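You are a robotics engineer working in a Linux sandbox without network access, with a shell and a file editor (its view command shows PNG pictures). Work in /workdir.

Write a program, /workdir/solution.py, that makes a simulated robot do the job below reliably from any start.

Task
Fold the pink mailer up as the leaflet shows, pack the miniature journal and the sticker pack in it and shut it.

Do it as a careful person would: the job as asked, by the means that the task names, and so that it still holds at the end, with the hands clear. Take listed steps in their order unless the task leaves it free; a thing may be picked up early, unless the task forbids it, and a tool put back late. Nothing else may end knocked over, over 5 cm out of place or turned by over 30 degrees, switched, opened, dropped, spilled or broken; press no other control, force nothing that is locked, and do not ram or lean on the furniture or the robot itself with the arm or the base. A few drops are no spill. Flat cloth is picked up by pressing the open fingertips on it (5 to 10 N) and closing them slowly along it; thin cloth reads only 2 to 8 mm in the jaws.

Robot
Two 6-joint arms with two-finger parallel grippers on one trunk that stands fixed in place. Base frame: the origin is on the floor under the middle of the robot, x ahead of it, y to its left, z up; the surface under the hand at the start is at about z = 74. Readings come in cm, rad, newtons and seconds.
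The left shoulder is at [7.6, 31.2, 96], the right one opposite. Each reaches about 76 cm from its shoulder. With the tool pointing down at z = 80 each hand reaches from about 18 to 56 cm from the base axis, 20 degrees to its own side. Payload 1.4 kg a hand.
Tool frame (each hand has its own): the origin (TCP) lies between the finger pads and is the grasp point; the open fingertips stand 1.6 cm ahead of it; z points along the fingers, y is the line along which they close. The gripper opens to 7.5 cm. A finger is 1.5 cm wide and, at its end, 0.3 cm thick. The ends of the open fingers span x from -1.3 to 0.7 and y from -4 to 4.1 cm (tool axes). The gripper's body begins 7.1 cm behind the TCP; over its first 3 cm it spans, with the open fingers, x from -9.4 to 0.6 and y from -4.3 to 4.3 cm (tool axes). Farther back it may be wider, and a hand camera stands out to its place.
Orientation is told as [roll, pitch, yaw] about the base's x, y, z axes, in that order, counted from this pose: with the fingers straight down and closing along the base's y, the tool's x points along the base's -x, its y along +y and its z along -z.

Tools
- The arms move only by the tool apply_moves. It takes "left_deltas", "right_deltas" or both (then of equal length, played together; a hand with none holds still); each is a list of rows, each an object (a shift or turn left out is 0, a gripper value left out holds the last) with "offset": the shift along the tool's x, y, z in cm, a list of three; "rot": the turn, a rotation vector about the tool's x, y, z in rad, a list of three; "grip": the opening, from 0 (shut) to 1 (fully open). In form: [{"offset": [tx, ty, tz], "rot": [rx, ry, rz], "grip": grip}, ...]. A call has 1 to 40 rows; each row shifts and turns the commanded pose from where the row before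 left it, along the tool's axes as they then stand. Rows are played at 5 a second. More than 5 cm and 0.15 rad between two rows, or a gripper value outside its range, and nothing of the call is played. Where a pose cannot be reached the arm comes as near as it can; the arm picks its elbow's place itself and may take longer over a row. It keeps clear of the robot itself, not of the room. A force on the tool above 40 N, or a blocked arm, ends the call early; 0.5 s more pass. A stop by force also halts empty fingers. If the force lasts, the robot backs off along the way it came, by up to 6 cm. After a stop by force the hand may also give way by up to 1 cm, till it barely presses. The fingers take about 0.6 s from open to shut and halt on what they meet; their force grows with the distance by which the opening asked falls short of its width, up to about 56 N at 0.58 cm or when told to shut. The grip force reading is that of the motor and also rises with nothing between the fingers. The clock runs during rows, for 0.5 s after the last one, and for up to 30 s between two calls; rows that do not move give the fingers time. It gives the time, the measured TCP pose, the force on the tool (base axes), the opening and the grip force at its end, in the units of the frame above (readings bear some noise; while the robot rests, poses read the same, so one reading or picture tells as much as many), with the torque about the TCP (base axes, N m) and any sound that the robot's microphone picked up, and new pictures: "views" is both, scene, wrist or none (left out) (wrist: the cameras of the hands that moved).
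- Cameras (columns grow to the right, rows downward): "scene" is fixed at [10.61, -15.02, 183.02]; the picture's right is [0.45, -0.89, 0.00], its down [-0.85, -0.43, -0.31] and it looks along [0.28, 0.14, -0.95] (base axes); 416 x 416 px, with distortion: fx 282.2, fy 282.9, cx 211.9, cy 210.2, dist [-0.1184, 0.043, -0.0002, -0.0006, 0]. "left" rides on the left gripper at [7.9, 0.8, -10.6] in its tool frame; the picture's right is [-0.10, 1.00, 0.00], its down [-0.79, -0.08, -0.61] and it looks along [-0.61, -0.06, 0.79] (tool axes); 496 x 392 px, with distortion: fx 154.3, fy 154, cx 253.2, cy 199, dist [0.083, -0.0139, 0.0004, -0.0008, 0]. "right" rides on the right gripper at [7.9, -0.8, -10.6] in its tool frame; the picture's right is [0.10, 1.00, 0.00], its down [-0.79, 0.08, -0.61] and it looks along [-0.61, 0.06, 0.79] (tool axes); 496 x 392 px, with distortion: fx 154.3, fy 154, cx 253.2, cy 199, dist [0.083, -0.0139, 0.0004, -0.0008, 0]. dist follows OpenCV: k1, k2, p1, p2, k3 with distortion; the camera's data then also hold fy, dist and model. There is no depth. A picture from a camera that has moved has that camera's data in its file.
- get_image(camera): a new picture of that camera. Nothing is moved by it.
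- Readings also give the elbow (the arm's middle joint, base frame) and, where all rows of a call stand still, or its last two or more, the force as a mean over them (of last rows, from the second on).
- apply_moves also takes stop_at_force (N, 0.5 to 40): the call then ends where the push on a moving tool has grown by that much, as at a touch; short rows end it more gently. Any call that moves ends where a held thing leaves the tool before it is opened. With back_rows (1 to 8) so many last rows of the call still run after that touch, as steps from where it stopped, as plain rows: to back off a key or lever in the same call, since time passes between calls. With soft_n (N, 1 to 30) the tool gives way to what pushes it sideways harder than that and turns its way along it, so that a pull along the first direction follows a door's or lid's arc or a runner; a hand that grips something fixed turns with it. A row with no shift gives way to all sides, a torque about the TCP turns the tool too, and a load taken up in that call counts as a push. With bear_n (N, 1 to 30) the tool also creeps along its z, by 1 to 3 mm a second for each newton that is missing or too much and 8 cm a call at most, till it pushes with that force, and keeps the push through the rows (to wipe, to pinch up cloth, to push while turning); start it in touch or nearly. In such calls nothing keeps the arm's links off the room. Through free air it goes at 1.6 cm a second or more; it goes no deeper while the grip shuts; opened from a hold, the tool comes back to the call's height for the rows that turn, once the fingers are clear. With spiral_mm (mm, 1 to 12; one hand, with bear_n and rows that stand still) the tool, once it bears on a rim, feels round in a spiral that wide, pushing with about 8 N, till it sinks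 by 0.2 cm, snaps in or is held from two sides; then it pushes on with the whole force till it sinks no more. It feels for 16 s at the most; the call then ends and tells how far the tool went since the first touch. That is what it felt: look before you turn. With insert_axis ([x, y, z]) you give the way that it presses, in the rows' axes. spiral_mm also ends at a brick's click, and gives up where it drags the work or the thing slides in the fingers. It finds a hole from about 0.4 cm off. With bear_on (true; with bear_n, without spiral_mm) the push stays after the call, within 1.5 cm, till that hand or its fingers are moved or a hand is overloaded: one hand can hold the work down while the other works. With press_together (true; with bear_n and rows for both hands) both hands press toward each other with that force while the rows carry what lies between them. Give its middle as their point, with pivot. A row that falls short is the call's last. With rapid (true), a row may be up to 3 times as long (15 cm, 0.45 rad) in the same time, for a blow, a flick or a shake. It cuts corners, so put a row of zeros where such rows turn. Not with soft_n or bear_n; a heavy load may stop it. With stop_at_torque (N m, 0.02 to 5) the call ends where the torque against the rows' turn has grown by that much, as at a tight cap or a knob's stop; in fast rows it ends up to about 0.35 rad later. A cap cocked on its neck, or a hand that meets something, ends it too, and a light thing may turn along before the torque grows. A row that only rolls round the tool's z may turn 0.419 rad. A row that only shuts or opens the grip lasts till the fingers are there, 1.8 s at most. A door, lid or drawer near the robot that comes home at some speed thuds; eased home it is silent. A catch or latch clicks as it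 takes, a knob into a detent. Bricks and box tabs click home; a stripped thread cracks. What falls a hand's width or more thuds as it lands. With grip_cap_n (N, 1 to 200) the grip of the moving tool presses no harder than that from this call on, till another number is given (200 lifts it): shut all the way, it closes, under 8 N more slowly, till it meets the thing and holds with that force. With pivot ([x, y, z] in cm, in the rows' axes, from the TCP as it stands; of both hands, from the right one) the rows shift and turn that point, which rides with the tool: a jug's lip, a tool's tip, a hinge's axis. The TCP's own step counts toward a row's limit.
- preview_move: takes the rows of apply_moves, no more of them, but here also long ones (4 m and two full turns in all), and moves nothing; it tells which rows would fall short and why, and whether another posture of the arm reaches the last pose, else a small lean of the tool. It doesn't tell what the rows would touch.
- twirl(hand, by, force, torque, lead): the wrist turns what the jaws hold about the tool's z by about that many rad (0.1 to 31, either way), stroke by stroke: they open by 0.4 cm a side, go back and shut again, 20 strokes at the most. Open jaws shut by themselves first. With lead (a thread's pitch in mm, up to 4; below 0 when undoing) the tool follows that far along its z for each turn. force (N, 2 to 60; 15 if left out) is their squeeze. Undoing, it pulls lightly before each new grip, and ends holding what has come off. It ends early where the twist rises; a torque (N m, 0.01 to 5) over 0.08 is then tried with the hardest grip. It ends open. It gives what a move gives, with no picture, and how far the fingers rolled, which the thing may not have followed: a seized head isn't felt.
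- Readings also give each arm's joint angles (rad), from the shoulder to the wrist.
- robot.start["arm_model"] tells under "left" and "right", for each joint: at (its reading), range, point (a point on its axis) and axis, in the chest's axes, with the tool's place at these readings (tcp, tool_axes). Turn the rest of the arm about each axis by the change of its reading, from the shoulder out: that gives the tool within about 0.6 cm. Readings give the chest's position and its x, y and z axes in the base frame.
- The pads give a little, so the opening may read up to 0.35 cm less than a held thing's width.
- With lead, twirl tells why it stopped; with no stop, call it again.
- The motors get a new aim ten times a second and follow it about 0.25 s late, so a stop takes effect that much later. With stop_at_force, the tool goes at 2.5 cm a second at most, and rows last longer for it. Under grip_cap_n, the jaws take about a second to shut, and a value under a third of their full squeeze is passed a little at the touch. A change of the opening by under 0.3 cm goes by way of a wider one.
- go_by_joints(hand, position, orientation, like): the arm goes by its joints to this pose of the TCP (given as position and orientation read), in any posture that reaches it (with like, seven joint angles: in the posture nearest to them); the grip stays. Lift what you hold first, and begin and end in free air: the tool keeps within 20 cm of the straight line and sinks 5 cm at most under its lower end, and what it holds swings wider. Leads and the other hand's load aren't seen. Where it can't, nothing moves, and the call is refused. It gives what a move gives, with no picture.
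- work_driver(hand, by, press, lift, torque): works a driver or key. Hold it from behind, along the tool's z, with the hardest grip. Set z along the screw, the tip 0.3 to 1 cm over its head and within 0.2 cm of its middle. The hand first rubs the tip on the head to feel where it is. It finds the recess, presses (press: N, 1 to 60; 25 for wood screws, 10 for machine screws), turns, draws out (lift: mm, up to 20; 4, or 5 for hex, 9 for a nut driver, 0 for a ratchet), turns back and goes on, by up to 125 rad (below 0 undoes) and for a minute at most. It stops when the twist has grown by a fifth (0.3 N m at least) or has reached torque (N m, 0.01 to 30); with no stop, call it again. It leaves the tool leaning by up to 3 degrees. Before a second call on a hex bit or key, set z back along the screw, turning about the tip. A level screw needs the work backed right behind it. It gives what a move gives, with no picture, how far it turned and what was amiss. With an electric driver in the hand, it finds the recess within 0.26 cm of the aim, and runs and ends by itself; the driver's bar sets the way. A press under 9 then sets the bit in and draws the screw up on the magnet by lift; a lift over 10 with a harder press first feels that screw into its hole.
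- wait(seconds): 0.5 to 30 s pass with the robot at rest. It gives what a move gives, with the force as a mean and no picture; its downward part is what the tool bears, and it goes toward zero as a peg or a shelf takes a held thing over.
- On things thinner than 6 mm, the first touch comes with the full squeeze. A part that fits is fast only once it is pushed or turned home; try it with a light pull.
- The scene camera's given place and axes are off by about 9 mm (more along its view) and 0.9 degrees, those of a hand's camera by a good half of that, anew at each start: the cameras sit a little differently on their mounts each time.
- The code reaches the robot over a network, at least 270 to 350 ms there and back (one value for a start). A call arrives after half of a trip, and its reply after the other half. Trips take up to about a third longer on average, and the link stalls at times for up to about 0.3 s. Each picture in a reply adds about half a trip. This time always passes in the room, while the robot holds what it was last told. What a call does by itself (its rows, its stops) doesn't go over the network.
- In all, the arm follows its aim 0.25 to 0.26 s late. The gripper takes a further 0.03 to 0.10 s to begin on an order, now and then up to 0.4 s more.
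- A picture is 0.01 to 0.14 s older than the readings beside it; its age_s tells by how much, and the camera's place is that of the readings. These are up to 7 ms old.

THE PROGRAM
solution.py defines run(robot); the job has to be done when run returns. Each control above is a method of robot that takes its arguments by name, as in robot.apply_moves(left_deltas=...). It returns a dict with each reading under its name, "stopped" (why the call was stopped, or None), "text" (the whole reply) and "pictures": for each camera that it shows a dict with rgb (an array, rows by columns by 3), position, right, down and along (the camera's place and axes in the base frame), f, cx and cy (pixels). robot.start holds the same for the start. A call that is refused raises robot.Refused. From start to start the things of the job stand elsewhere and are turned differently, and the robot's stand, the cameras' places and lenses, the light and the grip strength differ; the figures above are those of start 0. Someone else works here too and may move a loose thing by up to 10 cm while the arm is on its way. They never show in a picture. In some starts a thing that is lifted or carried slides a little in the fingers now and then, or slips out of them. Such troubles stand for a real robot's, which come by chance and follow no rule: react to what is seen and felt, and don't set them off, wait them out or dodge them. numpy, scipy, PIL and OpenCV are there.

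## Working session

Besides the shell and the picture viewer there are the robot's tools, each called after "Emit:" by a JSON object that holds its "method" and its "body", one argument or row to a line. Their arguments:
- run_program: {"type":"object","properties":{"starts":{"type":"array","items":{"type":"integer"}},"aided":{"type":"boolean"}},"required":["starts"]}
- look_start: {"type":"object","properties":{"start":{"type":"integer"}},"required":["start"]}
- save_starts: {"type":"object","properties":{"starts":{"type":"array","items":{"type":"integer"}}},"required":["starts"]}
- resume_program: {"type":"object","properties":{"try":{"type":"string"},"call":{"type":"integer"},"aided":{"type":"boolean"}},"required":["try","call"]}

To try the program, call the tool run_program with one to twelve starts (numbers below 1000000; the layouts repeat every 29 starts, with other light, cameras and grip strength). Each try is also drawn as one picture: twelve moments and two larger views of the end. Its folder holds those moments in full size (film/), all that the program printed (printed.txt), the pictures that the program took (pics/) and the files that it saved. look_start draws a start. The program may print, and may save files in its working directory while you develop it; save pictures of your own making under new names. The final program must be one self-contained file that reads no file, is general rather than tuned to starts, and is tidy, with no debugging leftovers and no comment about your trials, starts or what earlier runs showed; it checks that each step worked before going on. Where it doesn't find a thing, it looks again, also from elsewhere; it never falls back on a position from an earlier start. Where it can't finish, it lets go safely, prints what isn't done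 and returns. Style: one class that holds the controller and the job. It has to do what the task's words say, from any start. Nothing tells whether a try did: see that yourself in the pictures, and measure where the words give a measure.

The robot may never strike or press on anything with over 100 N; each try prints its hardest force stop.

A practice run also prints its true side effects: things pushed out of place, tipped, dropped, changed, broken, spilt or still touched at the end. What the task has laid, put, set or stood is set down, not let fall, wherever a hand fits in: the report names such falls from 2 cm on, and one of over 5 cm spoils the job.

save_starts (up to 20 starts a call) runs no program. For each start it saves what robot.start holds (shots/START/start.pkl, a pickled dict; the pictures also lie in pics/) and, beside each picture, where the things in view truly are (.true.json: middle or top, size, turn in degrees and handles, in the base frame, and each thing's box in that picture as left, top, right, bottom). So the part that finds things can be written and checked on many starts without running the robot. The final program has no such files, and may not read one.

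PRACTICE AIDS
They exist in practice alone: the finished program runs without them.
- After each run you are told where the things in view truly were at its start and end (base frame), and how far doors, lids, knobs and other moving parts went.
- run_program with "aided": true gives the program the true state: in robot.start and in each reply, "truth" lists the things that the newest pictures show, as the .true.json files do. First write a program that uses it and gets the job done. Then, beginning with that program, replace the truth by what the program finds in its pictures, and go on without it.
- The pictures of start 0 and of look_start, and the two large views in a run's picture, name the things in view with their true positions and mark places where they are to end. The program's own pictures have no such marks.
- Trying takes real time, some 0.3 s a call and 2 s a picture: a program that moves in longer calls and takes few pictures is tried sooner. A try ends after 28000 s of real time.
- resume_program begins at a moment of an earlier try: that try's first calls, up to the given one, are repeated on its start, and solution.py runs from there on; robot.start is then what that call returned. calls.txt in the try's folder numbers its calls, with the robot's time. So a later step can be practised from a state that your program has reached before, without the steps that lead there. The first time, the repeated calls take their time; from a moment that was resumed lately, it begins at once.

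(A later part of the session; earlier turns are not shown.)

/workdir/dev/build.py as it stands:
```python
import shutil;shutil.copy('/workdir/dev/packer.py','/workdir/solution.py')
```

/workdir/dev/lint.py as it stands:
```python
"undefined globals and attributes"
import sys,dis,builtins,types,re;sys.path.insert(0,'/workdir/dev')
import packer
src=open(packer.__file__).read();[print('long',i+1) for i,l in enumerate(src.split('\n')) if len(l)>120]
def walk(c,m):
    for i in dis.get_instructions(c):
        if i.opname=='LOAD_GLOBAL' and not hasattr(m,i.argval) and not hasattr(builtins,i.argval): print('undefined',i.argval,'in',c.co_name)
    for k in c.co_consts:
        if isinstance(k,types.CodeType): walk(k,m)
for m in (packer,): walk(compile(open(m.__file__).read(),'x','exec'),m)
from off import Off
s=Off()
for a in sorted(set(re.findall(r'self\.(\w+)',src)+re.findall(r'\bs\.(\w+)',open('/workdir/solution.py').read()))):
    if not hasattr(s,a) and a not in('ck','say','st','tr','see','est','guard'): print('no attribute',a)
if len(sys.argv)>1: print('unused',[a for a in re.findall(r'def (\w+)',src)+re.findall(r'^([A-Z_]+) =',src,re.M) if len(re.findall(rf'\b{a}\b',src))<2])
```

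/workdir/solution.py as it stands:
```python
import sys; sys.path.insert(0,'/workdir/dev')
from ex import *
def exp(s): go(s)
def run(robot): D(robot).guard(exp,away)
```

Emit:
{"method": "run_program", "body": {
  "starts": [42,49,26,36,71,78],
  "aided": true
}}

```text
start 42: the program ran to its end; ended at 1144 s after 472 calls; force stops 0; side effects: none; picture: runs/097_start42/film.png
truly, at the start (base frame, cm): pink mailer middle [42.9, 12.6, 74.1], turned -58.0 degrees; miniature journal middle [41.6, 52.2, 74.9], turned -90.0 degrees; pink mailer inside top [43.3, 12.9, 74.3], turned -58.0 degrees; sticker pack middle [41.2, -16.8, 74.8], turned -162.0 degrees; pink mailer left inner wall middle [32.7, 29.0, 74.1], turned to 0.0 degrees (shut 90.0, open 0.0); pink mailer left wall top middle [34.4, 26.3, 74.1], turned to 0.0 degrees (shut 90.0, open 0.0); pink mailer left outer wall middle [36.2, 23.5, 74.1], turned to -0.0 degrees (shut 90.0, open 0.0); pink mailer left front ear middle [29.1, 18.3, 74.1], turned to -0.0 degrees (shut 90.0, open 0.0); pink mailer front wall middle [35.5, 8.0, 74.1], turned to 0.0 degrees (shut 90.0, open 0.0); pink mailer right front ear middle [42.0, -2.2, 74.1], turned to -0.0 degrees (shut 90.0, open 0.0); pink mailer left back ear middle [43.9, 27.5, 74.1], turned to 0.0 degrees (shut 90.0, open 0.0); pink mailer right outer wall middle [49.7, 1.8, 74.1], turned to -0.0 degrees (shut 90.0, open 0.0); pink mailer left lid wing middle [52.2, 31.2, 74.1], turned to 0.0 degrees (shut 90.0, open 0.0); pink mailer back wall middle [50.5, 17.3, 74.1], turned to -0.0 degrees (shut 90.0, open 0.0); pink mailer right wall top middle [51.5, -1.0, 74.1], turned to 0.0 degrees (shut 90.0, open 0.0); pink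 mailer right inner wall middle [53.2, -3.7, 74.1], turned to 0.0 degrees (shut 90.0, open 0.0)
truly, at the end (base frame, cm): pink mailer left wall top middle [38.6, 9.0, 80.1], turned to 90.3 degrees (shut 90.0, open 0.0); pink mailer right wall top middle [38.7, -10.0, 80.0], turned to 90.6 degrees (shut 90.0, open 0.0); pink mailer left outer wall middle [38.6, 9.4, 77.1], turned to 89.5 degrees (shut 90.0, open 0.0); pink mailer right outer wall middle [38.7, -10.3, 77.1], turned to 89.5 degrees (shut 90.0, open 0.0); pink mailer right inner wall middle [38.7, -9.6, 77.1], turned to 88.7 degrees (shut 90.0, open 0.0); pink mailer left lid wing middle [38.6, 7.9, 77.7], turned to 97.2 degrees (shut 90.0, open 0.0)
truly, parts that move: pink mailer left inner wall turns from 90 (shut) to 0 (open) degrees: 0 at the start, 0 to 112.1 on the way, 89 at the end; pink mailer left wall top turns from 90 (shut) to 0 (open) degrees: 0 at the start, 0 to 91.7 on the way, 90.3 at the end; pink mailer left outer wall turns from 90 (shut) to 0 (open) degrees: -0 at the start, -0 to 90.4 on the way, 89.5 at the end; pink mailer left front ear turns from 90 (shut) to 0 (open) degrees: -0 at the start, -12.8 to 139.3 on the way, 89.5 at the end; pink mailer front wall turns from 90 (shut) to 0 (open) degrees: 0 at the start, 0 to 140.9 on the way, 89.1 at the end; pink mailer right front ear turns from 90 (shut) to 0 (open) degrees: -0 at the start, -12.8 to 139 on the way, 89.5 at the end; pink mailer left back ear turns from 90 (shut) to 0 (open) degrees: 0 at the start, -8.6 to 160.6 on the way, 89.5 at the end; pink mailer right outer wall turns from 90 (shut) to 0 (open) degrees: -0 at the start, -0.1 to 90.5 on the way, 89.5 at the end

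start 49: the program ran to its end; ended at 1142 s after 465 calls; force stops 0; side effects: none; picture: runs/097_start49/film.png
truly, at the start (base frame, cm): pink mailer middle [41.9, 11.4, 74.1], turned -149.0 degrees; miniature journal middle [30.5, 33.4, 74.9], turned -1.0 degrees; pink mailer inside top [42.1, 11.1, 74.3], turned -149.0 degrees; sticker pack middle [35.3, -18.5, 74.8], turned 173.0 degrees; pink mailer right inner wall middle [25.4, 1.5, 74.1], turned to 0.0 degrees (shut 90.0, open 0.0); pink mailer right wall top middle [28.2, 3.2, 74.1], turned to 0.0 degrees (shut 90.0, open 0.0); pink mailer right outer wall middle [31.0, 4.8, 74.1], turned to -0.0 degrees (shut 90.0, open 0.0); pink mailer right back ear middle [36.1, -2.3, 74.1], turned to 0.0 degrees (shut 90.0, open 0.0); pink mailer front wall middle [37.4, 19.0, 74.1], turned to 0.0 degrees (shut 90.0, open 0.0); pink mailer left front ear middle [47.8, 25.1, 74.1], turned to -0.0 degrees (shut 90.0, open 0.0); pink mailer right front ear middle [27.1, 12.7, 74.1], turned to -0.0 degrees (shut 90.0, open 0.0); pink mailer right lid wing middle [41.7, -9.3, 74.1], turned to 0.0 degrees (shut 90.0, open 0.0); pink mailer left outer wall middle [52.9, 18.0, 74.1], turned to -0.0 degrees (shut 90.0, open 0.0); pink mailer left wall top middle [55.7, 19.7, 74.1], turned to 0.0 degrees (shut 90.0, open 0.0); pink mailer back wall middle [46.5, 3.8, 74.1], turned to -0.0 degrees (shut 90.0, open 0.0); pink mailer left inner wall middle [58.5, 21.4, 74.1], turned to 0.0 degrees (shut 90.0, open 0.0)
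truly, at the end (base frame, cm): pink mailer left wall top middle [36.4, 8.5, 80.0], turned to 90.5 degrees (shut 90.0, open 0.0); pink mailer right wall top middle [35.8, -10.5, 80.0], turned to 91.9 degrees (shut 90.0, open 0.0); pink mailer left outer wall middle [36.4, 8.9, 77.1], turned to 89.5 degrees (shut 90.0, open 0.0); pink mailer right outer wall middle [35.8, -10.8, 77.1], turned to 89.5 degrees (shut 90.0, open 0.0); pink mailer left inner wall middle [36.3, 8.2, 77.1], turned to 88.8 degrees (shut 90.0, open 0.0); pink mailer right inner wall middle [35.8, -10.1, 77.1], turned to 87.4 degrees (shut 90.0, open 0.0); pink mailer left lid wing middle [36.3, 7.5, 77.7], turned to 96.3 degrees (shut 90.0, open 0.0); pink mailer right lid wing middle [35.8, -9.5, 77.6], turned to 93.4 degrees (shut 90.0, open 0.0)
truly, parts that move: pink mailer right inner wall turns from 90 (shut) to 0 (open) degrees: 0 at the start, 0 to 109.3 on the way, 87.4 at the end; pink mailer right wall top turns from 90 (shut) to 0 (open) degrees: 0 at the start, 0 to 93.1 on the way, 91.9 at the end; pink mailer right outer wall turns from 90 (shut) to 0 (open) degrees: -0 at the start, -0.1 to 90.5 on the way, 89.5 at the end; pink mailer right back ear turns from 90 (shut) to 0 (open) degrees: 0 at the start, -8.8 to 170 on the way, 89.5 at the end; pink mailer front wall turns from 90 (shut) to 0 (open) degrees: 0 at the start, 0 to 141.4 on the way, 89.1 at the end; pink mailer left front ear turns from 90 (shut) to 0 (open) degrees: -0 at the start, -13.7 to 138.7 on the way, 89.5 at the end; pink mailer right front ear turns from 90 (shut) to 0 (open) degrees: -0 at the start, -13.7 to 138.2 on the way, 89.5 at the end; pink mailer right lid wing turns from 90 (shut) to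 0 (open) degrees: 0 at the start, 0 to 158.3 on the way, 93.4 at the end

start 26: the program ran to its end; ended at 1143 s after 462 calls; force stops 0; side effects: none; picture: runs/097_start26/film.png
truly, at the start (base frame, cm): pink mailer middle [44.6, -0.7, 74.1], turned -56.0 degrees; miniature journal middle [42.0, 27.1, 74.9], turned 132.0 degrees; pink mailer inside top [45.0, -0.5, 74.3], turned -56.0 degrees; sticker pack middle [56.2, -33.2, 74.8], turned 163.0 degrees; pink mailer left inner wall middle [33.7, 15.2, 74.1], turned to 0.0 degrees (shut 90.0, open 0.0); pink mailer left lid wing middle [53.1, 18.3, 74.1], turned to 0.0 degrees (shut 90.0, open 0.0); pink mailer left wall top middle [35.5, 12.6, 74.1], turned to 0.0 degrees (shut 90.0, open 0.0); pink mailer left back ear middle [45.0, 14.2, 74.1], turned to 0.0 degrees (shut 90.0, open 0.0); pink mailer right front ear middle [44.3, -15.6, 74.1], turned to -0.0 degrees (shut 90.0, open 0.0)
truly, at the end (base frame, cm): pink mailer right wall top middle [38.1, -9.3, 80.0], turned to 91.3 degrees (shut 90.0, open 0.0); pink mailer left wall top middle [37.9, 9.8, 80.1], turned to 90.0 degrees (shut 90.0, open 0.0); pink mailer right outer wall middle [38.2, -9.6, 77.1], turned to 89.5 degrees (shut 90.0, open 0.0); pink mailer left outer wall middle [37.9, 10.1, 77.1], turned to 89.5 degrees (shut 90.0, open 0.0); pink mailer right inner wall middle [38.1, -8.9, 77.1], turned to 88.0 degrees (shut 90.0, open 0.0); pink mailer left lid wing middle [38.0, 8.8, 77.6], turned to 93.5 degrees (shut 90.0, open 0.0)
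truly, parts that move: pink mailer left inner wall turns from 90 (shut) to 0 (open) degrees: 0 at the start, 0 to 111.6 on the way, 89.4 at the end; pink mailer left lid wing turns from 90 (shut) to 0 (open) degrees: 0 at the start, 0 to 158.7 on the way, 93.5 at the end; pink mailer left wall top turns from 90 (shut) to 0 (open) degrees: 0 at the start, 0 to 91.4 on the way, 90 at the end; pink mailer left back ear turns from 90 (shut) to 0 (open) degrees: 0 at the start, -9 to 159.2 on the way, 89.5 at the end; pink mailer right front ear turns from 90 (shut) to 0 (open) degrees: -0 at the start, -13.3 to 138.7 on the way, 89.5 at the end; pink mailer left outer wall turns from 90 (shut) to 0 (open) degrees: -0 at the start, -0 to 90.4 on the way, 89.5 at the end; pink mailer front wall turns from 90 (shut) to 0 (open) degrees: 0 at the start, 0 to 141.2 on the way, 89 at the end; pink mailer right inner wall turns from 90 (shut) to 0 (open) degrees: 0 at the start, 0 to 111.4 on the way, 88 at the end

start 36: the program ran to its end; ended at 1214 s after 496 calls; force stops 0; side effects: none; picture: runs/097_start36/film.png
truly, at the start (base frame, cm): pink mailer middle [50.9, 7.6, 74.1], turned 8.0 degrees; miniature journal middle [36.3, 47.4, 74.9], turned 131.0 degrees; pink mailer inside top [50.8, 8.0, 74.3], turned 8.0 degrees; sticker pack middle [39.8, -9.8, 74.8], turned 88.0 degrees; pink mailer left lid wing middle [37.6, 23.5, 74.1], turned to 0.0 degrees (shut 90.0, open 0.0); pink mailer left back ear middle [37.7, 14.5, 74.1], turned to 0.0 degrees (shut 90.0, open 0.0); pink mailer lid middle [48.3, 25.0, 74.1], turned to -0.0 degrees (shut 90.0, open 0.0); pink mailer tuck flap middle [47.1, 33.2, 74.1], turned to -0.0 degrees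 (shut 90.0, open 0.0); pink mailer left inner wall middle [31.8, 4.8, 74.1], turned to 0.0 degrees (shut 90.0, open 0.0); pink mailer left wall top middle [35.0, 5.3, 74.1], turned to 0.0 degrees (shut 90.0, open 0.0); pink mailer left outer wall middle [38.2, 5.7, 74.1], turned to -0.0 degrees (shut 90.0, open 0.0); pink mailer back wall middle [49.6, 16.4, 74.1], turned to -0.0 degrees (shut 90.0, open 0.0); pink mailer right lid wing middle [59.1, 26.7, 74.1], turned to 0.0 degrees (shut 90.0, open 0.0); pink mailer left front ear middle [40.2, -2.8, 74.1], turned to -0.0 degrees (shut 90.0, open 0.0); leaflet middle [69.6, -27.2, 87.3], turned -83.0 degrees; pink mailer right back ear middle [61.6, 18.0, 74.1], turned to 0.0 degrees (shut 90.0, open 0.0)
truly, at the end (base frame, cm): pink mailer right wall top middle [39.2, -9.7, 80.0], turned to 91.5 degrees (shut 90.0, open 0.0); pink mailer left wall top middle [39.1, 9.3, 80.0], turned to 91.0 degrees (shut 90.0, open 0.0); pink mailer right outer wall middle [39.3, -10.0, 77.1], turned to 89.5 degrees (shut 90.0, open 0.0); pink mailer left outer wall middle [39.1, 9.7, 77.1], turned to 89.5 degrees (shut 90.0, open 0.0); pink mailer right inner wall middle [39.2, -9.3, 77.1], turned to 87.8 degrees (shut 90.0, open 0.0); pink mailer left inner wall middle [39.1, 9.0, 77.1], turned to 88.3 degrees (shut 90.0, open 0.0); pink mailer left lid wing middle [39.1, 8.4, 77.6], turned to 93.5 degrees (shut 90.0, open 0.0)
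truly, parts that move: pink mailer left lid wing turns from 90 (shut) to 0 (open) degrees: 0 at the start, 0 to 158.8 on the way, 93.5 at the end; pink mailer left back ear turns from 90 (shut) to 0 (open) degrees: 0 at the start, -8.4 to 158 on the way, 89.5 at the end; pink mailer lid turns from 90 (shut) to 0 (open) degrees: -0 at the start, -15.9 to 91 on the way, 91 at the end; pink mailer tuck flap turns from 90 (shut) to 0 (open) degrees: -0 at the start, -0 to 116.2 on the way, 88.6 at the end; pink mailer left inner wall turns from 90 (shut) to 0 (open) degrees: 0 at the start, -0.8 to 111 on the way, 88.3 at the end; pink mailer left wall top turns from 90 (shut) to 0 (open) degrees: 0 at the start, -0.9 to 92.5 on the way, 91 at the end; pink mailer left outer wall turns from 90 (shut) to 0 (open) degrees: -0 at the start, -0.2 to 90.4 on the way, 89.5 at the end; pink mailer back wall turns from 90 (shut) to 0 (open) degrees: -0 at the start, -0.7 to 110.2 on the way, 91.3 at the end

start 71: the program ran to its end; ended at 1148 s after 467 calls; force stops 0; side effects: none; picture: runs/097_start71/film.png
truly, at the start (base frame, cm): pink mailer middle [42.9, 12.7, 74.1], turned -58.0 degrees; miniature journal middle [41.6, 52.2, 74.9], turned -90.0 degrees; pink mailer inside top [43.3, 12.9, 74.3], turned -58.0 degrees; sticker pack middle [41.3, -16.8, 74.8], turned -162.0 degrees; pink mailer left inner wall middle [32.7, 29.0, 74.1], turned to 0.0 degrees (shut 90.0, open 0.0); pink mailer left wall top middle [34.4, 26.3, 74.1], turned to 0.0 degrees (shut 90.0, open 0.0); pink mailer left outer wall middle [36.2, 23.5, 74.1], turned to -0.0 degrees (shut 90.0, open 0.0); pink mailer left back ear middle [43.9, 27.5, 74.1],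 turned to 0.0 degrees (shut 90.0, open 0.0); pink mailer left lid wing middle [52.2, 31.2, 74.1], turned to 0.0 degrees (shut 90.0, open 0.0); pink mailer left front ear middle [29.1, 18.3, 74.1], turned to -0.0 degrees (shut 90.0, open 0.0); pink mailer front wall middle [35.5, 8.0, 74.1], turned to 0.0 degrees (shut 90.0, open 0.0); pink mailer right front ear middle [42.0, -2.2, 74.1], turned to -0.0 degrees (shut 90.0, open 0.0); pink mailer back wall middle [50.5, 17.4, 74.1], turned to -0.0 degrees (shut 90.0, open 0.0); pink mailer lid middle [57.8, 21.9, 74.1], turned to -0.0 degrees (shut 90.0, open 0.0); pink mailer right outer wall middle [49.7, 1.8, 74.1], turned to -0.0 degrees (shut 90.0, open 0.0); pink mailer right wall top middle [51.5, -1.0, 74.1], turned to 0.0 degrees (shut 90.0, open 0.0)
truly, at the end (base frame, cm): pink mailer left wall top middle [38.5, 9.2, 80.0], turned to 91.1 degrees (shut 90.0, open 0.0); pink mailer right wall top middle [38.5, -9.8, 80.0], turned to 91.3 degrees (shut 90.0, open 0.0); pink mailer left outer wall middle [38.5, 9.6, 77.1], turned to 89.5 degrees (shut 90.0, open 0.0); pink mailer left inner wall middle [38.5, 8.9, 77.1], turned to 88.2 degrees (shut 90.0, open 0.0); pink mailer right outer wall middle [38.5, -10.1, 77.1], turned to 89.5 degrees (shut 90.0, open 0.0); pink mailer left lid wing middle [38.5, 8.2, 77.7], turned to 94.8 degrees (shut 90.0, open 0.0); pink mailer right inner wall middle [38.5, -9.4, 77.1], turned to 88.0 degrees (shut 90.0, open 0.0)
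truly, parts that move: pink mailer left inner wall turns from 90 (shut) to 0 (open) degrees: 0 at the start, -0.5 to 110 on the way, 88.2 at the end; pink mailer left wall top turns from 90 (shut) to 0 (open) degrees: 0 at the start, 0 to 93.9 on the way, 91.1 at the end; pink mailer left outer wall turns from 90 (shut) to 0 (open) degrees: -0 at the start, -0.1 to 90.4 on the way, 89.5 at the end; pink mailer left back ear turns from 90 (shut) to 0 (open) degrees: 0 at the start, -9.6 to 155.3 on the way, 89.5 at the end; pink mailer left lid wing turns from 90 (shut) to 0 (open) degrees: 0 at the start, 0 to 161.1 on the way, 94.8 at the end; pink mailer left front ear turns from 90 (shut) to 0 (open) degrees: -0 at the start, -11.4 to 140.1 on the way, 89.5 at the end; pink mailer front wall turns from 90 (shut) to 0 (open) degrees: 0 at the start, 0 to 140.3 on the way, 88.9 at the end; pink mailer right front ear turns from 90 (shut) to 0 (open) degrees: -0 at the start, -11.4 to 139.5 on the way, 89.5 at the end

start 78: the program ran to its end; ended at 1172 s after 464 calls; force stops 0; side effects: none; picture: runs/097_start78/film.png
truly, at the start (base frame, cm): pink mailer middle [41.9, 11.4, 74.1], turned -149.0 degrees; miniature journal middle [30.5, 33.4, 74.9], turned -1.0 degrees; pink mailer inside top [42.1, 11.1, 74.3], turned -149.0 degrees; sticker pack middle [35.3, -18.5, 74.8], turned 173.0 degrees; pink mailer right inner wall middle [25.4, 1.5, 74.1], turned to 0.0 degrees (shut 90.0, open 0.0); pink mailer right wall top middle [28.2, 3.2, 74.1], turned to 0.0 degrees (shut 90.0, open 0.0); pink mailer right outer wall middle [31.0, 4.8, 74.1], turned to -0.0 degrees (shut 90.0, open 0.0); pink mailer right back ear middle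 [36.1, -2.3, 74.1], turned to 0.0 degrees (shut 90.0, open 0.0); pink mailer front wall middle [37.4, 19.0, 74.1], turned to 0.0 degrees (shut 90.0, open 0.0); pink mailer right front ear middle [27.1, 12.7, 74.1], turned to -0.0 degrees (shut 90.0, open 0.0); pink mailer right lid wing middle [41.7, -9.3, 74.1], turned to 0.0 degrees (shut 90.0, open 0.0); pink mailer left front ear middle [47.8, 25.1, 74.1], turned to -0.0 degrees (shut 90.0, open 0.0); pink mailer back wall middle [46.5, 3.8, 74.1], turned to -0.0 degrees (shut 90.0, open 0.0); pink mailer lid middle [51.0, -3.6, 74.1], turned to -0.0 degrees (shut 90.0, open 0.0); pink mailer left outer wall middle [52.9, 18.0, 74.1], turned to -0.0 degrees (shut 90.0, open 0.0); pink mailer left wall top middle [55.7, 19.7, 74.1], turned to 0.0 degrees (shut 90.0, open 0.0)
truly, at the end (base frame, cm): pink mailer left wall top middle [36.3, 8.7, 80.1], turned to 90.1 degrees (shut 90.0, open 0.0); pink mailer right wall top middle [35.9, -10.4, 80.1], turned to 90.1 degrees (shut 90.0, open 0.0); pink mailer left outer wall middle [36.3, 9.0, 77.1], turned to 89.5 degrees (shut 90.0, open 0.0); pink mailer right outer wall middle [35.9, -10.7, 77.1], turned to 89.5 degrees (shut 90.0, open 0.0); pink mailer left inner wall middle [36.3, 8.3, 77.1], turned to 89.2 degrees (shut 90.0, open 0.0); pink mailer right inner wall middle [35.9, -10.0, 77.1], turned to 89.2 degrees (shut 90.0, open 0.0); pink mailer left lid wing middle [36.3, 7.6, 77.7], turned to 97.4 degrees (shut 90.0, open 0.0)
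truly, parts that move: pink mailer right inner wall turns from 90 (shut) to 0 (open) degrees: 0 at the start, 0 to 111.6 on the way, 89.2 at the end; pink mailer right wall top turns from 90 (shut) to 0 (open) degrees: 0 at the start, 0 to 93.7 on the way, 90.1 at the end; pink mailer right outer wall turns from 90 (shut) to 0 (open) degrees: -0 at the start, -0.1 to 90.5 on the way, 89.5 at the end; pink mailer right back ear turns from 90 (shut) to 0 (open) degrees: 0 at the start, -9.7 to 169.7 on the way, 89.5 at the end; pink mailer front wall turns from 90 (shut) to 0 (open) degrees: 0 at the start, 0 to 141.8 on the way, 89.1 at the end; pink mailer right front ear turns from 90 (shut) to 0 (open) degrees: -0 at the start, -14.7 to 139 on the way, 89.5 at the end; pink mailer right lid wing turns from 90 (shut) to 0 (open) degrees: 0 at the start, 0 to 169.8 on the way, 100.2 at the end; pink mailer left front ear turns from 90 (shut) to 0 (open) degrees: -0 at the start, -14.7 to 138.9 on the way, 89.5 at the end
```

```bash
cd /workdir; python3 dev/build.py; python3 dev/lint.py 1; wc solution.py; cmp solution.py dev/packer.py && echo same; sed -n 1,330p solution.py
```

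```text
unused ['__init__', 'run']
  1829  12543 102542 solution.py
same
"""Folds the pink roll-end mailer, packs the journal and the sticker pack in it, and shuts it.

One Kalman filter holds the errors of both arms, the mailer's pose and the angles of its creases; it is fed with
the card's outline in the hand cameras' pictures. The arms are soft, so a force is exerted by aiming beyond the
card, and each crease is bent well past its angle, since card springs back.

Lengths are in cm, forces in N, folds and tilts in degrees, and other angles in radians. The mailer's frame has its
origin on the table under the middle of the floor panel, x towards its right wall, y towards its lid and z up.
A placing is (x, y, yaw) on the table; the bench is the placing at which the mailer is worked on. A hand's pose
is the pair (place of the shut fingertips, rotation of the tool).
"""
import re
from collections import namedtuple
from contextlib import suppress

import cv2
import numpy as np
from scipy.optimize import least_squares
from scipy.spatial.transform import Rotation

X, Y, Z = np.eye(3)
HANDS = ("left", "right")
SIDE = {"left": -1, "right": 1}
OTHER = {"left": "right", "right": "left"}

# A waypoint: the fingertips' place, the tool's rotation, the opening, and the force to exert there.
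Stop = namedtuple("Stop", "place axes opening force", defaults=(None, np.zeros(3)))

ITEMS = {"journal": np.array([5.4, 7.8, 1.8]), "sticker pack": np.array([5.0, 7.0, 1.6])}
CARD = 0.17  # the card's thickness
AHEAD = -np.pi / 2  # the mailer's yaw with its lid away from the robot
DRAG = 5  # the force with which a fingertip presses on the blank to slide it
ATTEMPTS = 4  # of each step
RESUMES = 4  # of a move that is stopped harmlessly
WIDE = (24, 12, 7, 4, 3)  # the reaches, in pixels, of a wide search for the card's outline
CELL = 0.25  # the size of a cell of the table's map
TABLE = np.stack(np.meshgrid(np.arange(0, 92, CELL), np.arange(-72, 72, CELL), indexing="ij"), -1)

# The hand's shape in the tool's axes. TIP is counted from the TCP, and the rest from TIP.
TIP = np.array([0.1, 0.0, 1.6])
TOUCH = 0.22  # the height of TIP over what the fingertips touch
FULL_OPENING = 7.5
FINGER_OUTLINE = np.array([[0.65, 0.165, 1.6], [0.69, 0.627, -1.07], [0.76, 2.24, -5.0]]) - TIP
GRIPPER_OUTLINE = np.array([[0.55, 6.5, -10], [0.55, 6.5, -6.6], [0.55, 2.5, -6.5], [0.55, 0.9, -2.7],
                            [0.55, 0.4, 0.2], [0.55, 0, 0.3]])
HAND_HULL = np.array([[0, 0, 0], [-9.5, 5, -8], [-9.5, -5, -8], [0.6, 5, -8], [0.6, -5, -8], [-9.5, 5, -12],
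                      [-9.5, -5, -12], [11.5, 0, -14.5], [-8, 3.5, -22], [-8, -3.5, -22], [-1, 3.5, -22],
                      [-1, -3.5, -22]])

# An arm's six joints among its seven readings, a middling posture, the margins at both ends of their ranges,
# and how they follow their commands.
JOINTS = [0, 1, 3, 4, 5, 6]
READY = [0.3, 0.6, 1.6, 0.6, 1.57, 0]
EASY_RANGE = np.array([[0.1, 0.1, 0.42, 0.1, 0.16, 0.1], [-0.1, -0.1, -0.3, -0.1, -0.16, -0.1]])
JOINT_DRAG = np.array([0.0065, 0.006, 0.005, 0.014, 0.014, 0.016])
JOINT_DRAG_PER_LOAD = np.array([0, 0.0021, 0.003, 0.005, 0, 0])
JOINT_BIAS_PER_LOAD = np.array([0, -0.0003, -0.00055, -0.006, -0.01, 0])
JOINT_SCATTER = np.array([0.003, 0.006, 0.005, 0.009, 0.007, 0.008])
JOINT_STIFFNESS = np.array([80, 80, 80, 10, 10, 10])
JOINT_LAG = np.array([0, 0, 0, 0.5, 0.5, 0.5])

# The filter's state: each arm's error terms, the mailer's pose, its folds, and a hand's slack in one picture.
ARM = {"left": slice(0, 60), "right": slice(60, 120)}
BOX, FOLDS, SLACK = slice(120, 126), slice(126, 142), slice(142, 148)
PLACING = [120, 121, 125]

# An arm's error terms: joint zeros, sag, play, and a small twist at each joint and at the tool.
ARM_PRIOR = np.r_[[0] * 6, 0, 0, 0, 0.008, 0.015, 0, -0.002, -0.001, -0.001, -0.002, -0.003, -0.004, [0] * 42]
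ARM_SPREAD = np.r_[0.012, 0.015, 0.015, 0.04, 0.04, 0.04, 0, 0.002, 0.002, 0.008, 0.008, 0, [0.0015] * 3, [0.0025] * 3,
                   ([0.1] * 3 + [0.004] * 3) * 6, [0.25] * 3, [0.01] * 3]

# Views, each as the fingertips' place and then the tilt. The first two sets tell the most about an arm's errors.
FIRST_VIEWS = [(12, 0, 18, 0, 5, 10), (15, 0, 11, 55, 20, 20), (12, -1, 12, 50, 50, -60), (0, 7, 10, 0, 40, -60),
               (23, -2, 16, 0, 20, -70)]
CLOSE_VIEWS = [(23, -2, 9, 10, 20, -50), (-1, -1, 5, 10, 15, 20), (12, -6, 10, 0, 50, 60), (6, 10, 6, 25, 50, 40),
               (20, 1, 10, 50, 5, 70), (19, -9, 17, 25, 25, 70), (10, -11, 8, 30, 0, 90), (3, -3, 6, 40, 35, -40),
               (14, 2, 10, 55, -5, -60), (12, -1, 11, 60, 35, -70)]
SIDE_VIEW, FRONT_VIEW, LID_VIEW = (19, 0, 12, 10, 0, 75), (17, -3, 12, 20, 10, 0), (19, 1, 12, 30, 25, 0)

# Rows for rolling a side: where its three panels point, how far along the inner wall the inner fingertip lies,
# the x and z of the outer fingertip, and the push. A side whose top crease is bent is lifted by its outer wall.
LIFT_STRAIGHT = [((20, 45, 45), 2.6), ((45, 74, 79), 2.9), ((70, 101, 107), 3.2, (13.2, 6.8)),
                 ((86, 118, 125), 3.8, (11.7, 6.1))]
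LIFT_CREASED = [((22, 22, 22), -0.2, None, 2), ((45, 45, 45), -1, None, 2), ((65, 65, 65), -1.3, None, 1.5),
                ((84, 84, 84), -1.3), ((84, 100, 110), 0, (11, 5.6)), ((86, 122, 132), 3.8, (10.9, 5.5))]
ROLL = [((88, 146, 156), 4.3, (10.8, 5), 1.5), ((88, 170, 185), 4.3, (10.6, 4.3), 2.5),
        ((88, 175, 200), 4.3, (10.4, 4), 3), ((88, 175, 215), 4.3, (10.3, 3.3), 3),
        ((89, 175, 228), 4.3, (10.2, 2.8), 3)]

# Rows for shutting: the back wall's fold, the lid's lean, the flap's bend, how far along the flap the fingertip lies,
# the hand's tilt, the other finger's gap to the lid, and the push.
SHUTTING = [(84, 3, 76, 4.1, 20, 0.8, (-0.3, -2.5)), (87, 10, 90, 3.9, 20, 0.5, (0.3, -3.5)),
            (90, 20, 105, 3.7, 25, 0.2, (1.8, -3.7)), (90, 36, 116, 3.5, 30, 0, (2.8, -4)),
            (90, 50, 120, 3.4, 36, 0, (3, -3.5)), (90, 60, 119, 3.2, 42, 0, (2.8, -3)),
            (90, 66, 116, 3, 42, 0, (2.6, -3)), (90, 70, 110, 2.8, 38, 0, (2, -2.5))]


def blank_panels():
    """The die-cut: each panel's parent, hinge point, hinge axis and outline when flat."""
    def both(half):
        return half + [(-x, y) for x, y in half[::-1]]

    def mirrored(points, sx, sy=1):
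        return [(sx * x, sy * y) for x, y in points][::sx * sy]

    ear = [(9.48, 6.2), (14.65, 6.2), (15.03, 6.6), (15.03, 10.05), (12.6, 11.4), (9.48, 11.62)]
    outer = [(9.82, -5.95), (15.72, -6.03), (15.72, 6.03), (9.82, 5.95)]
    top = [(15.72, -5.62), (16.4, -5.62), (16.4, 5.62), (15.72, 5.62)]
    inner = [(16.4, -5.6), (22.15, -5.33), (22.15, -4.2), (22.45, -4.0), (22.45, -2.2), (22.15, -2.0),
             (22.15, 2.0), (22.45, 2.2), (22.45, 4.0), (22.15, 4.2), (22.15, 5.33), (16.4, 5.6)]
    wing = [(8.7, 12.1), (9.6, 12.2), (10.5, 12.65), (11.5, 13.55), (12.6, 15.0), (13.8, 16.95), (13.8, 20.95),
            (8.7, 22.7)]
    panels = {
        "floor": (None, (0, 0), (1, 0), both([(9.82, -5.9), (9.82, 5.9)])),
        "front": ("floor", (0, -5.9), (-1, 0),
                  both([(0.45, -10.8), (0.9, -11.15), (1.12, -11.8), (9.48, -11.8), (9.48, -5.9)])),
        "back": ("floor", (0, 5.9), (1, 0), both([(9.48, 5.9), (9.48, 11.8)])),
        "lid": ("back", (0, 11.8), (1, 0), both([(8.7, 11.8), (8.7, 23.25)])),
        "tuck": ("lid", (0, 23.25), (1, 0),
                 both([(8.33, 23.25), (8.33, 27.0), (8.0, 27.95), (7.35, 28.55), (6.4, 28.8)])),
    }
    for side, s in (("left", -1), ("right", 1)):
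        panels[side + " front ear"] = ("front", (s * 9.48, 0), (0, -s), mirrored(ear, s, -1))
        panels[side + " back ear"] = ("back", (s * 9.48, 0), (0, -s), mirrored(ear, s))
        panels[side + " outer"] = ("floor", (s * 9.82, 0), (0, -s), mirrored(outer, s))
        panels[side + " top"] = (side + " outer", (s * 15.72, 0), (0, -s), mirrored(top, s))
        panels[side + " inner"] = (side + " top", (s * 16.4, 0), (0, -s), mirrored(inner, s))
        panels[side + " wing"] = ("lid", (s * 8.7, 0), (0, -s), mirrored(wing, s))
    return {name: (parent, np.array([*point, 0.1]), np.array([*axis, 0.0]), np.array(outline))
            for name, (parent, point, axis, outline) in panels.items()}


PANELS = blank_panels()
NAMES = list(PANELS)


def sin(degrees):
    return np.sin(np.radians(degrees))


def cos(degrees):
    return np.cos(np.radians(degrees))


def blend(at, table):
    """Interpolates the rows of a table."""
    return [np.interp(at, list(table), column) for column in zip(*table.values())]


def unit(v):
    v = np.asarray(v, float)
    return v / (np.linalg.norm(v, axis=-1, keepdims=True) + 1e-12)


def turn(vector):
    return cv2.Rodrigues(np.asarray(vector, float))[0]


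def turn_of(matrix):
    return Rotation.from_matrix(matrix).as_rotvec()


def grip_of(opening):
    return float(np.clip(opening / FULL_OPENING, 0, 1))


def shifted(stop, shift):
    return stop._replace(place=stop.place + shift)


def tool_axes(fingers, camera_side):
    """The tool's rotation with its fingers along one direction and its camera towards another."""
    z = unit(fingers)
    y = unit(np.cross(z, camera_side))
    return np.column_stack([np.cross(y, z), y, z])


def tilted(hand, tilt):
    """A tool's rotation in the mailer's frame.

    tilt: degrees by which the fingers point inwards and towards the lid, by which the camera is swung
    from the front wall to the hand's own side, and by which the fingers then point away from the camera.
    """
    inward, forward, spin, sweep = np.radians([*tilt, 0][:4])
    R = turn(X * forward) @ turn(Y * inward * SIDE[hand]) @ turn(Z * spin * SIDE[hand]) @ turn(X * sweep)
    return R @ tool_axes(-Z, -Y)


def middle_of(placing):
    """The middle of the flat blank when it lies at a placing (x, y, yaw)."""
    return placing[:2] + 3 * turn(Z * placing[2])[:2, 1]


def project(picture, camera, points):
    """Pixels of points for a camera pose (place, rotation), and which of them are in the picture."""
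    local = (points - camera[0]) @ camera[1]
    depth = np.maximum(local[..., 2], 0.3)
    x, y = local[..., 0] / depth, local[..., 1] / depth
    seen = (local[..., 2] > 1) & (x * x + y * y < 3.6)
    r2 = np.minimum(x * x + y * y, 3.6)
    k1, k2, p1, p2, k3 = picture.get("dist", np.zeros(5))
    radial = 1 + r2 * (k1 + r2 * (k2 + r2 * k3))
    u = picture["f"] * (x * radial + 2 * p1 * x * y + p2 * (r2 + 2 * x * x)) + picture["cx"]
    v = picture.get("fy", picture["f"]) * (y * radial + p1 * (r2 + 2 * y * y) + 2 * p2 * x * y) + picture["cy"]
    rows, columns = picture["rgb"].shape[:2]
    return np.stack([u, v], -1), seen & (u > 3) & (v > 3) & (u < columns - 4) & (v < rows - 4)


def sample(image, pixels):
    grid = np.atleast_3d(pixels.reshape(-1, pixels.shape[-2], 2)).astype(np.float32)
    values = cv2.remap(np.asarray(image, np.float32), grid, None, cv2.INTER_LINEAR, borderMode=cv2.BORDER_REPLICATE)
    return values.reshape(pixels.shape[:-1] + image.shape[2:])


def chroma(rgb):
    """How magenta colours are, which warm or cool light leaves alone, and how warm they are."""
    red, green, blue = np.moveaxis(np.log(np.asarray(rgb, np.float32) + 4), -1, 0)
    return red + blue - 2 * green, red - blue


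class Trouble(Exception):
    """A step that did not work."""


class MailerPacker:
    """The controller of both arms and their cameras, and the job."""

    def __init__(self, robot):
        self.robot = robot
        self.now = robot.start
        self.chain = {hand: self.read_chain(hand) for hand in HANDS}
        self.state = np.r_[ARM_PRIOR, ARM_PRIOR, 42, 0, 74, 0, 0, -np.pi / 2, np.zeros(22)]
        self.cov = np.diag(np.r_[ARM_SPREAD, ARM_SPREAD, 3, 3, 0.5, 0.002, 0.002, 0.2, np.zeros(22)] ** 2)
        self.aim = {hand: self.joints(hand) for hand in HANDS}
        self.sent = {hand: self.forward(hand, self.aim[hand])[:2] for hand in HANDS}
        self.heading = {hand: np.zeros(6) for hand in HANDS}
        self.trim = {hand: np.zeros(6) for hand in HANDS}
        self.force = {hand: np.zeros(3) for hand in HANDS}
        self.behind = {hand: False for hand in HANDS}
        self.servo = {hand: np.tile([1.0, 0], (6, 1)) for hand in HANDS}
        self.servo_cov = {hand: np.tile(np.diag([0.15, 0.004]) ** 2, (6, 1, 1)) for hand in HANDS}
        self.opening = {hand: FULL_OPENING for hand in HANDS}
        self.card_warmth = {hand: 0.3 for hand in HANDS}
        self.told_mount = {hand: self.given_mount(hand) for hand in HANDS}
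        self.mount = dict(self.told_mount)
        self.sounds, self.carrying, self.failures = [], None, 0
        self.items, self.room, self.edge, self.bench = {}, np.full(TABLE.shape[:2], 99.0), 20, np.array([40, 0, AHEAD])
        self.build_blank()

    # ---------------------------------------------------------------- the job

    def steps(self):
        """The job's steps in their order: what is to be done, and how."""
        items = list(zip(HANDS, ITEMS))
        return [("find the mailer", self.survey),
                *[(f"move the {name} out of the way", self.put_aside, hand, name) for hand, name in items],
                ("lay the blank straight", self.calibrate),
                ("start the creases of the front and back walls", self.start_walls),
                ("fold the front wall up", self.fold_front),
                ("fold the back wall up", self.fold_back),
                *[step for hand in HANDS for step in (
                    (f"fold the {hand} ears in and lock the {hand} wall", self.build_side, hand),
                    (f"press the {hand} wall's top flat", self.finish_side, hand))],
                *[(f"pack the {name}", self.pack, hand, name) for hand, name in items],
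                ("fold the tuck flap", self.fold_tuck),
                *[(f"fold the lid's {hand} wing", self.fold_wing, hand) for hand in HANDS],
                ("shut the lid", self.shut_lid)]

    def do_job(self):
        """Takes the steps in their order, and tells what is left if one of them cannot be done."""
        steps = self.steps()
        while steps and self.attempt(*steps[0][1:]):
            del steps[0]
        with suppress(Trouble, self.robot.Refused):
            self.swing({hand: self.parked(hand) for hand in HANDS})
        if steps:
            print("Not done: " + "; ".join(step[0] for step in steps) + ".")
        else:
            print("The mailer is folded, packed and shut.")

    def attempt(self, step, *arguments):
        """Tries a step until its own check passes; tells whether it did."""
        for self.failures in range(ATTEMPTS):
            try:
                step(*arguments)
                return True
            except (Trouble, self.robot.Refused) as trouble:
                print(f"Trouble: {trouble}.")
                self.withdraw()
        return False

    def withdraw(self):
        """Sets down what is carried, lets go of the card, and takes both hands back and aside."""
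        for way_out in (self.set_down, self.back_off, self.step_aside):
            for hand in sorted(HANDS, key=lambda hand: -self.force[hand][2]):
                with suppress(Trouble, self.robot.Refused):
                    way_out(hand)
        self.may_have_slid(3)

    def set_down(self, hand):
        """Puts an item that a hand still holds on the table, beside the mailer."""
        if self.width(hand) > max(4, self.opening[hand] + 1):
            place, R = self.aimed(hand)
            x, y, z = self.place_of(hand)
            aside = self.stop(hand, [max(x, 22), y, 0], (0, 0, 0)).place if self.fold("back") > 60 else place
            heights = self.state[BOX][2] + np.array([z if x > 20 else 8.5] * 2 + [0.7])
            self.move(hand, *[Stop(np.r_[spot[:2], height], R) for spot, height in zip((place, aside, aside), heights)])
        if self.carrying == hand:
            self.release(hand, FULL_OPENING)

    def back_off(self, hand):
        """Opens a hand a little and draws it back along its fingers."""
        place, R = self.aimed(hand)
        self.move(hand, Stop(place, R))
        self.release(hand, min(self.width(hand) + 2, FULL_OPENING) * (self.width(hand) > 0.08))
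        if place[2] < self.state[BOX][2] + 12 or self.place_of(hand)[0] < 14:
            self.move(hand, Stop(place - 8 * R[:, 2], R), step=1.5)

    def step_aside(self, hand):
        """Takes a hand out to its own side of the mailer."""
        x, y, z = self.place_of(hand)
        if x < 20 and self.fold("back") > 10:
            beside = self.stop(hand, [21, y, max(z, 9)], (0, 0, 0)).place
            self.move(hand, Stop(beside, self.aimed(hand)[1]), self.reaching(hand, [21, -1, 12], (30, 5, 20)), step=2)

    # ---------------------------------------------------------------- finding the blank and laying it straight

    def survey(self):
        """Finds the blank, and by it and by the fingers the errors of the arms and their cameras."""
        self.swing({hand: self.parked(hand) for hand in HANDS})
```

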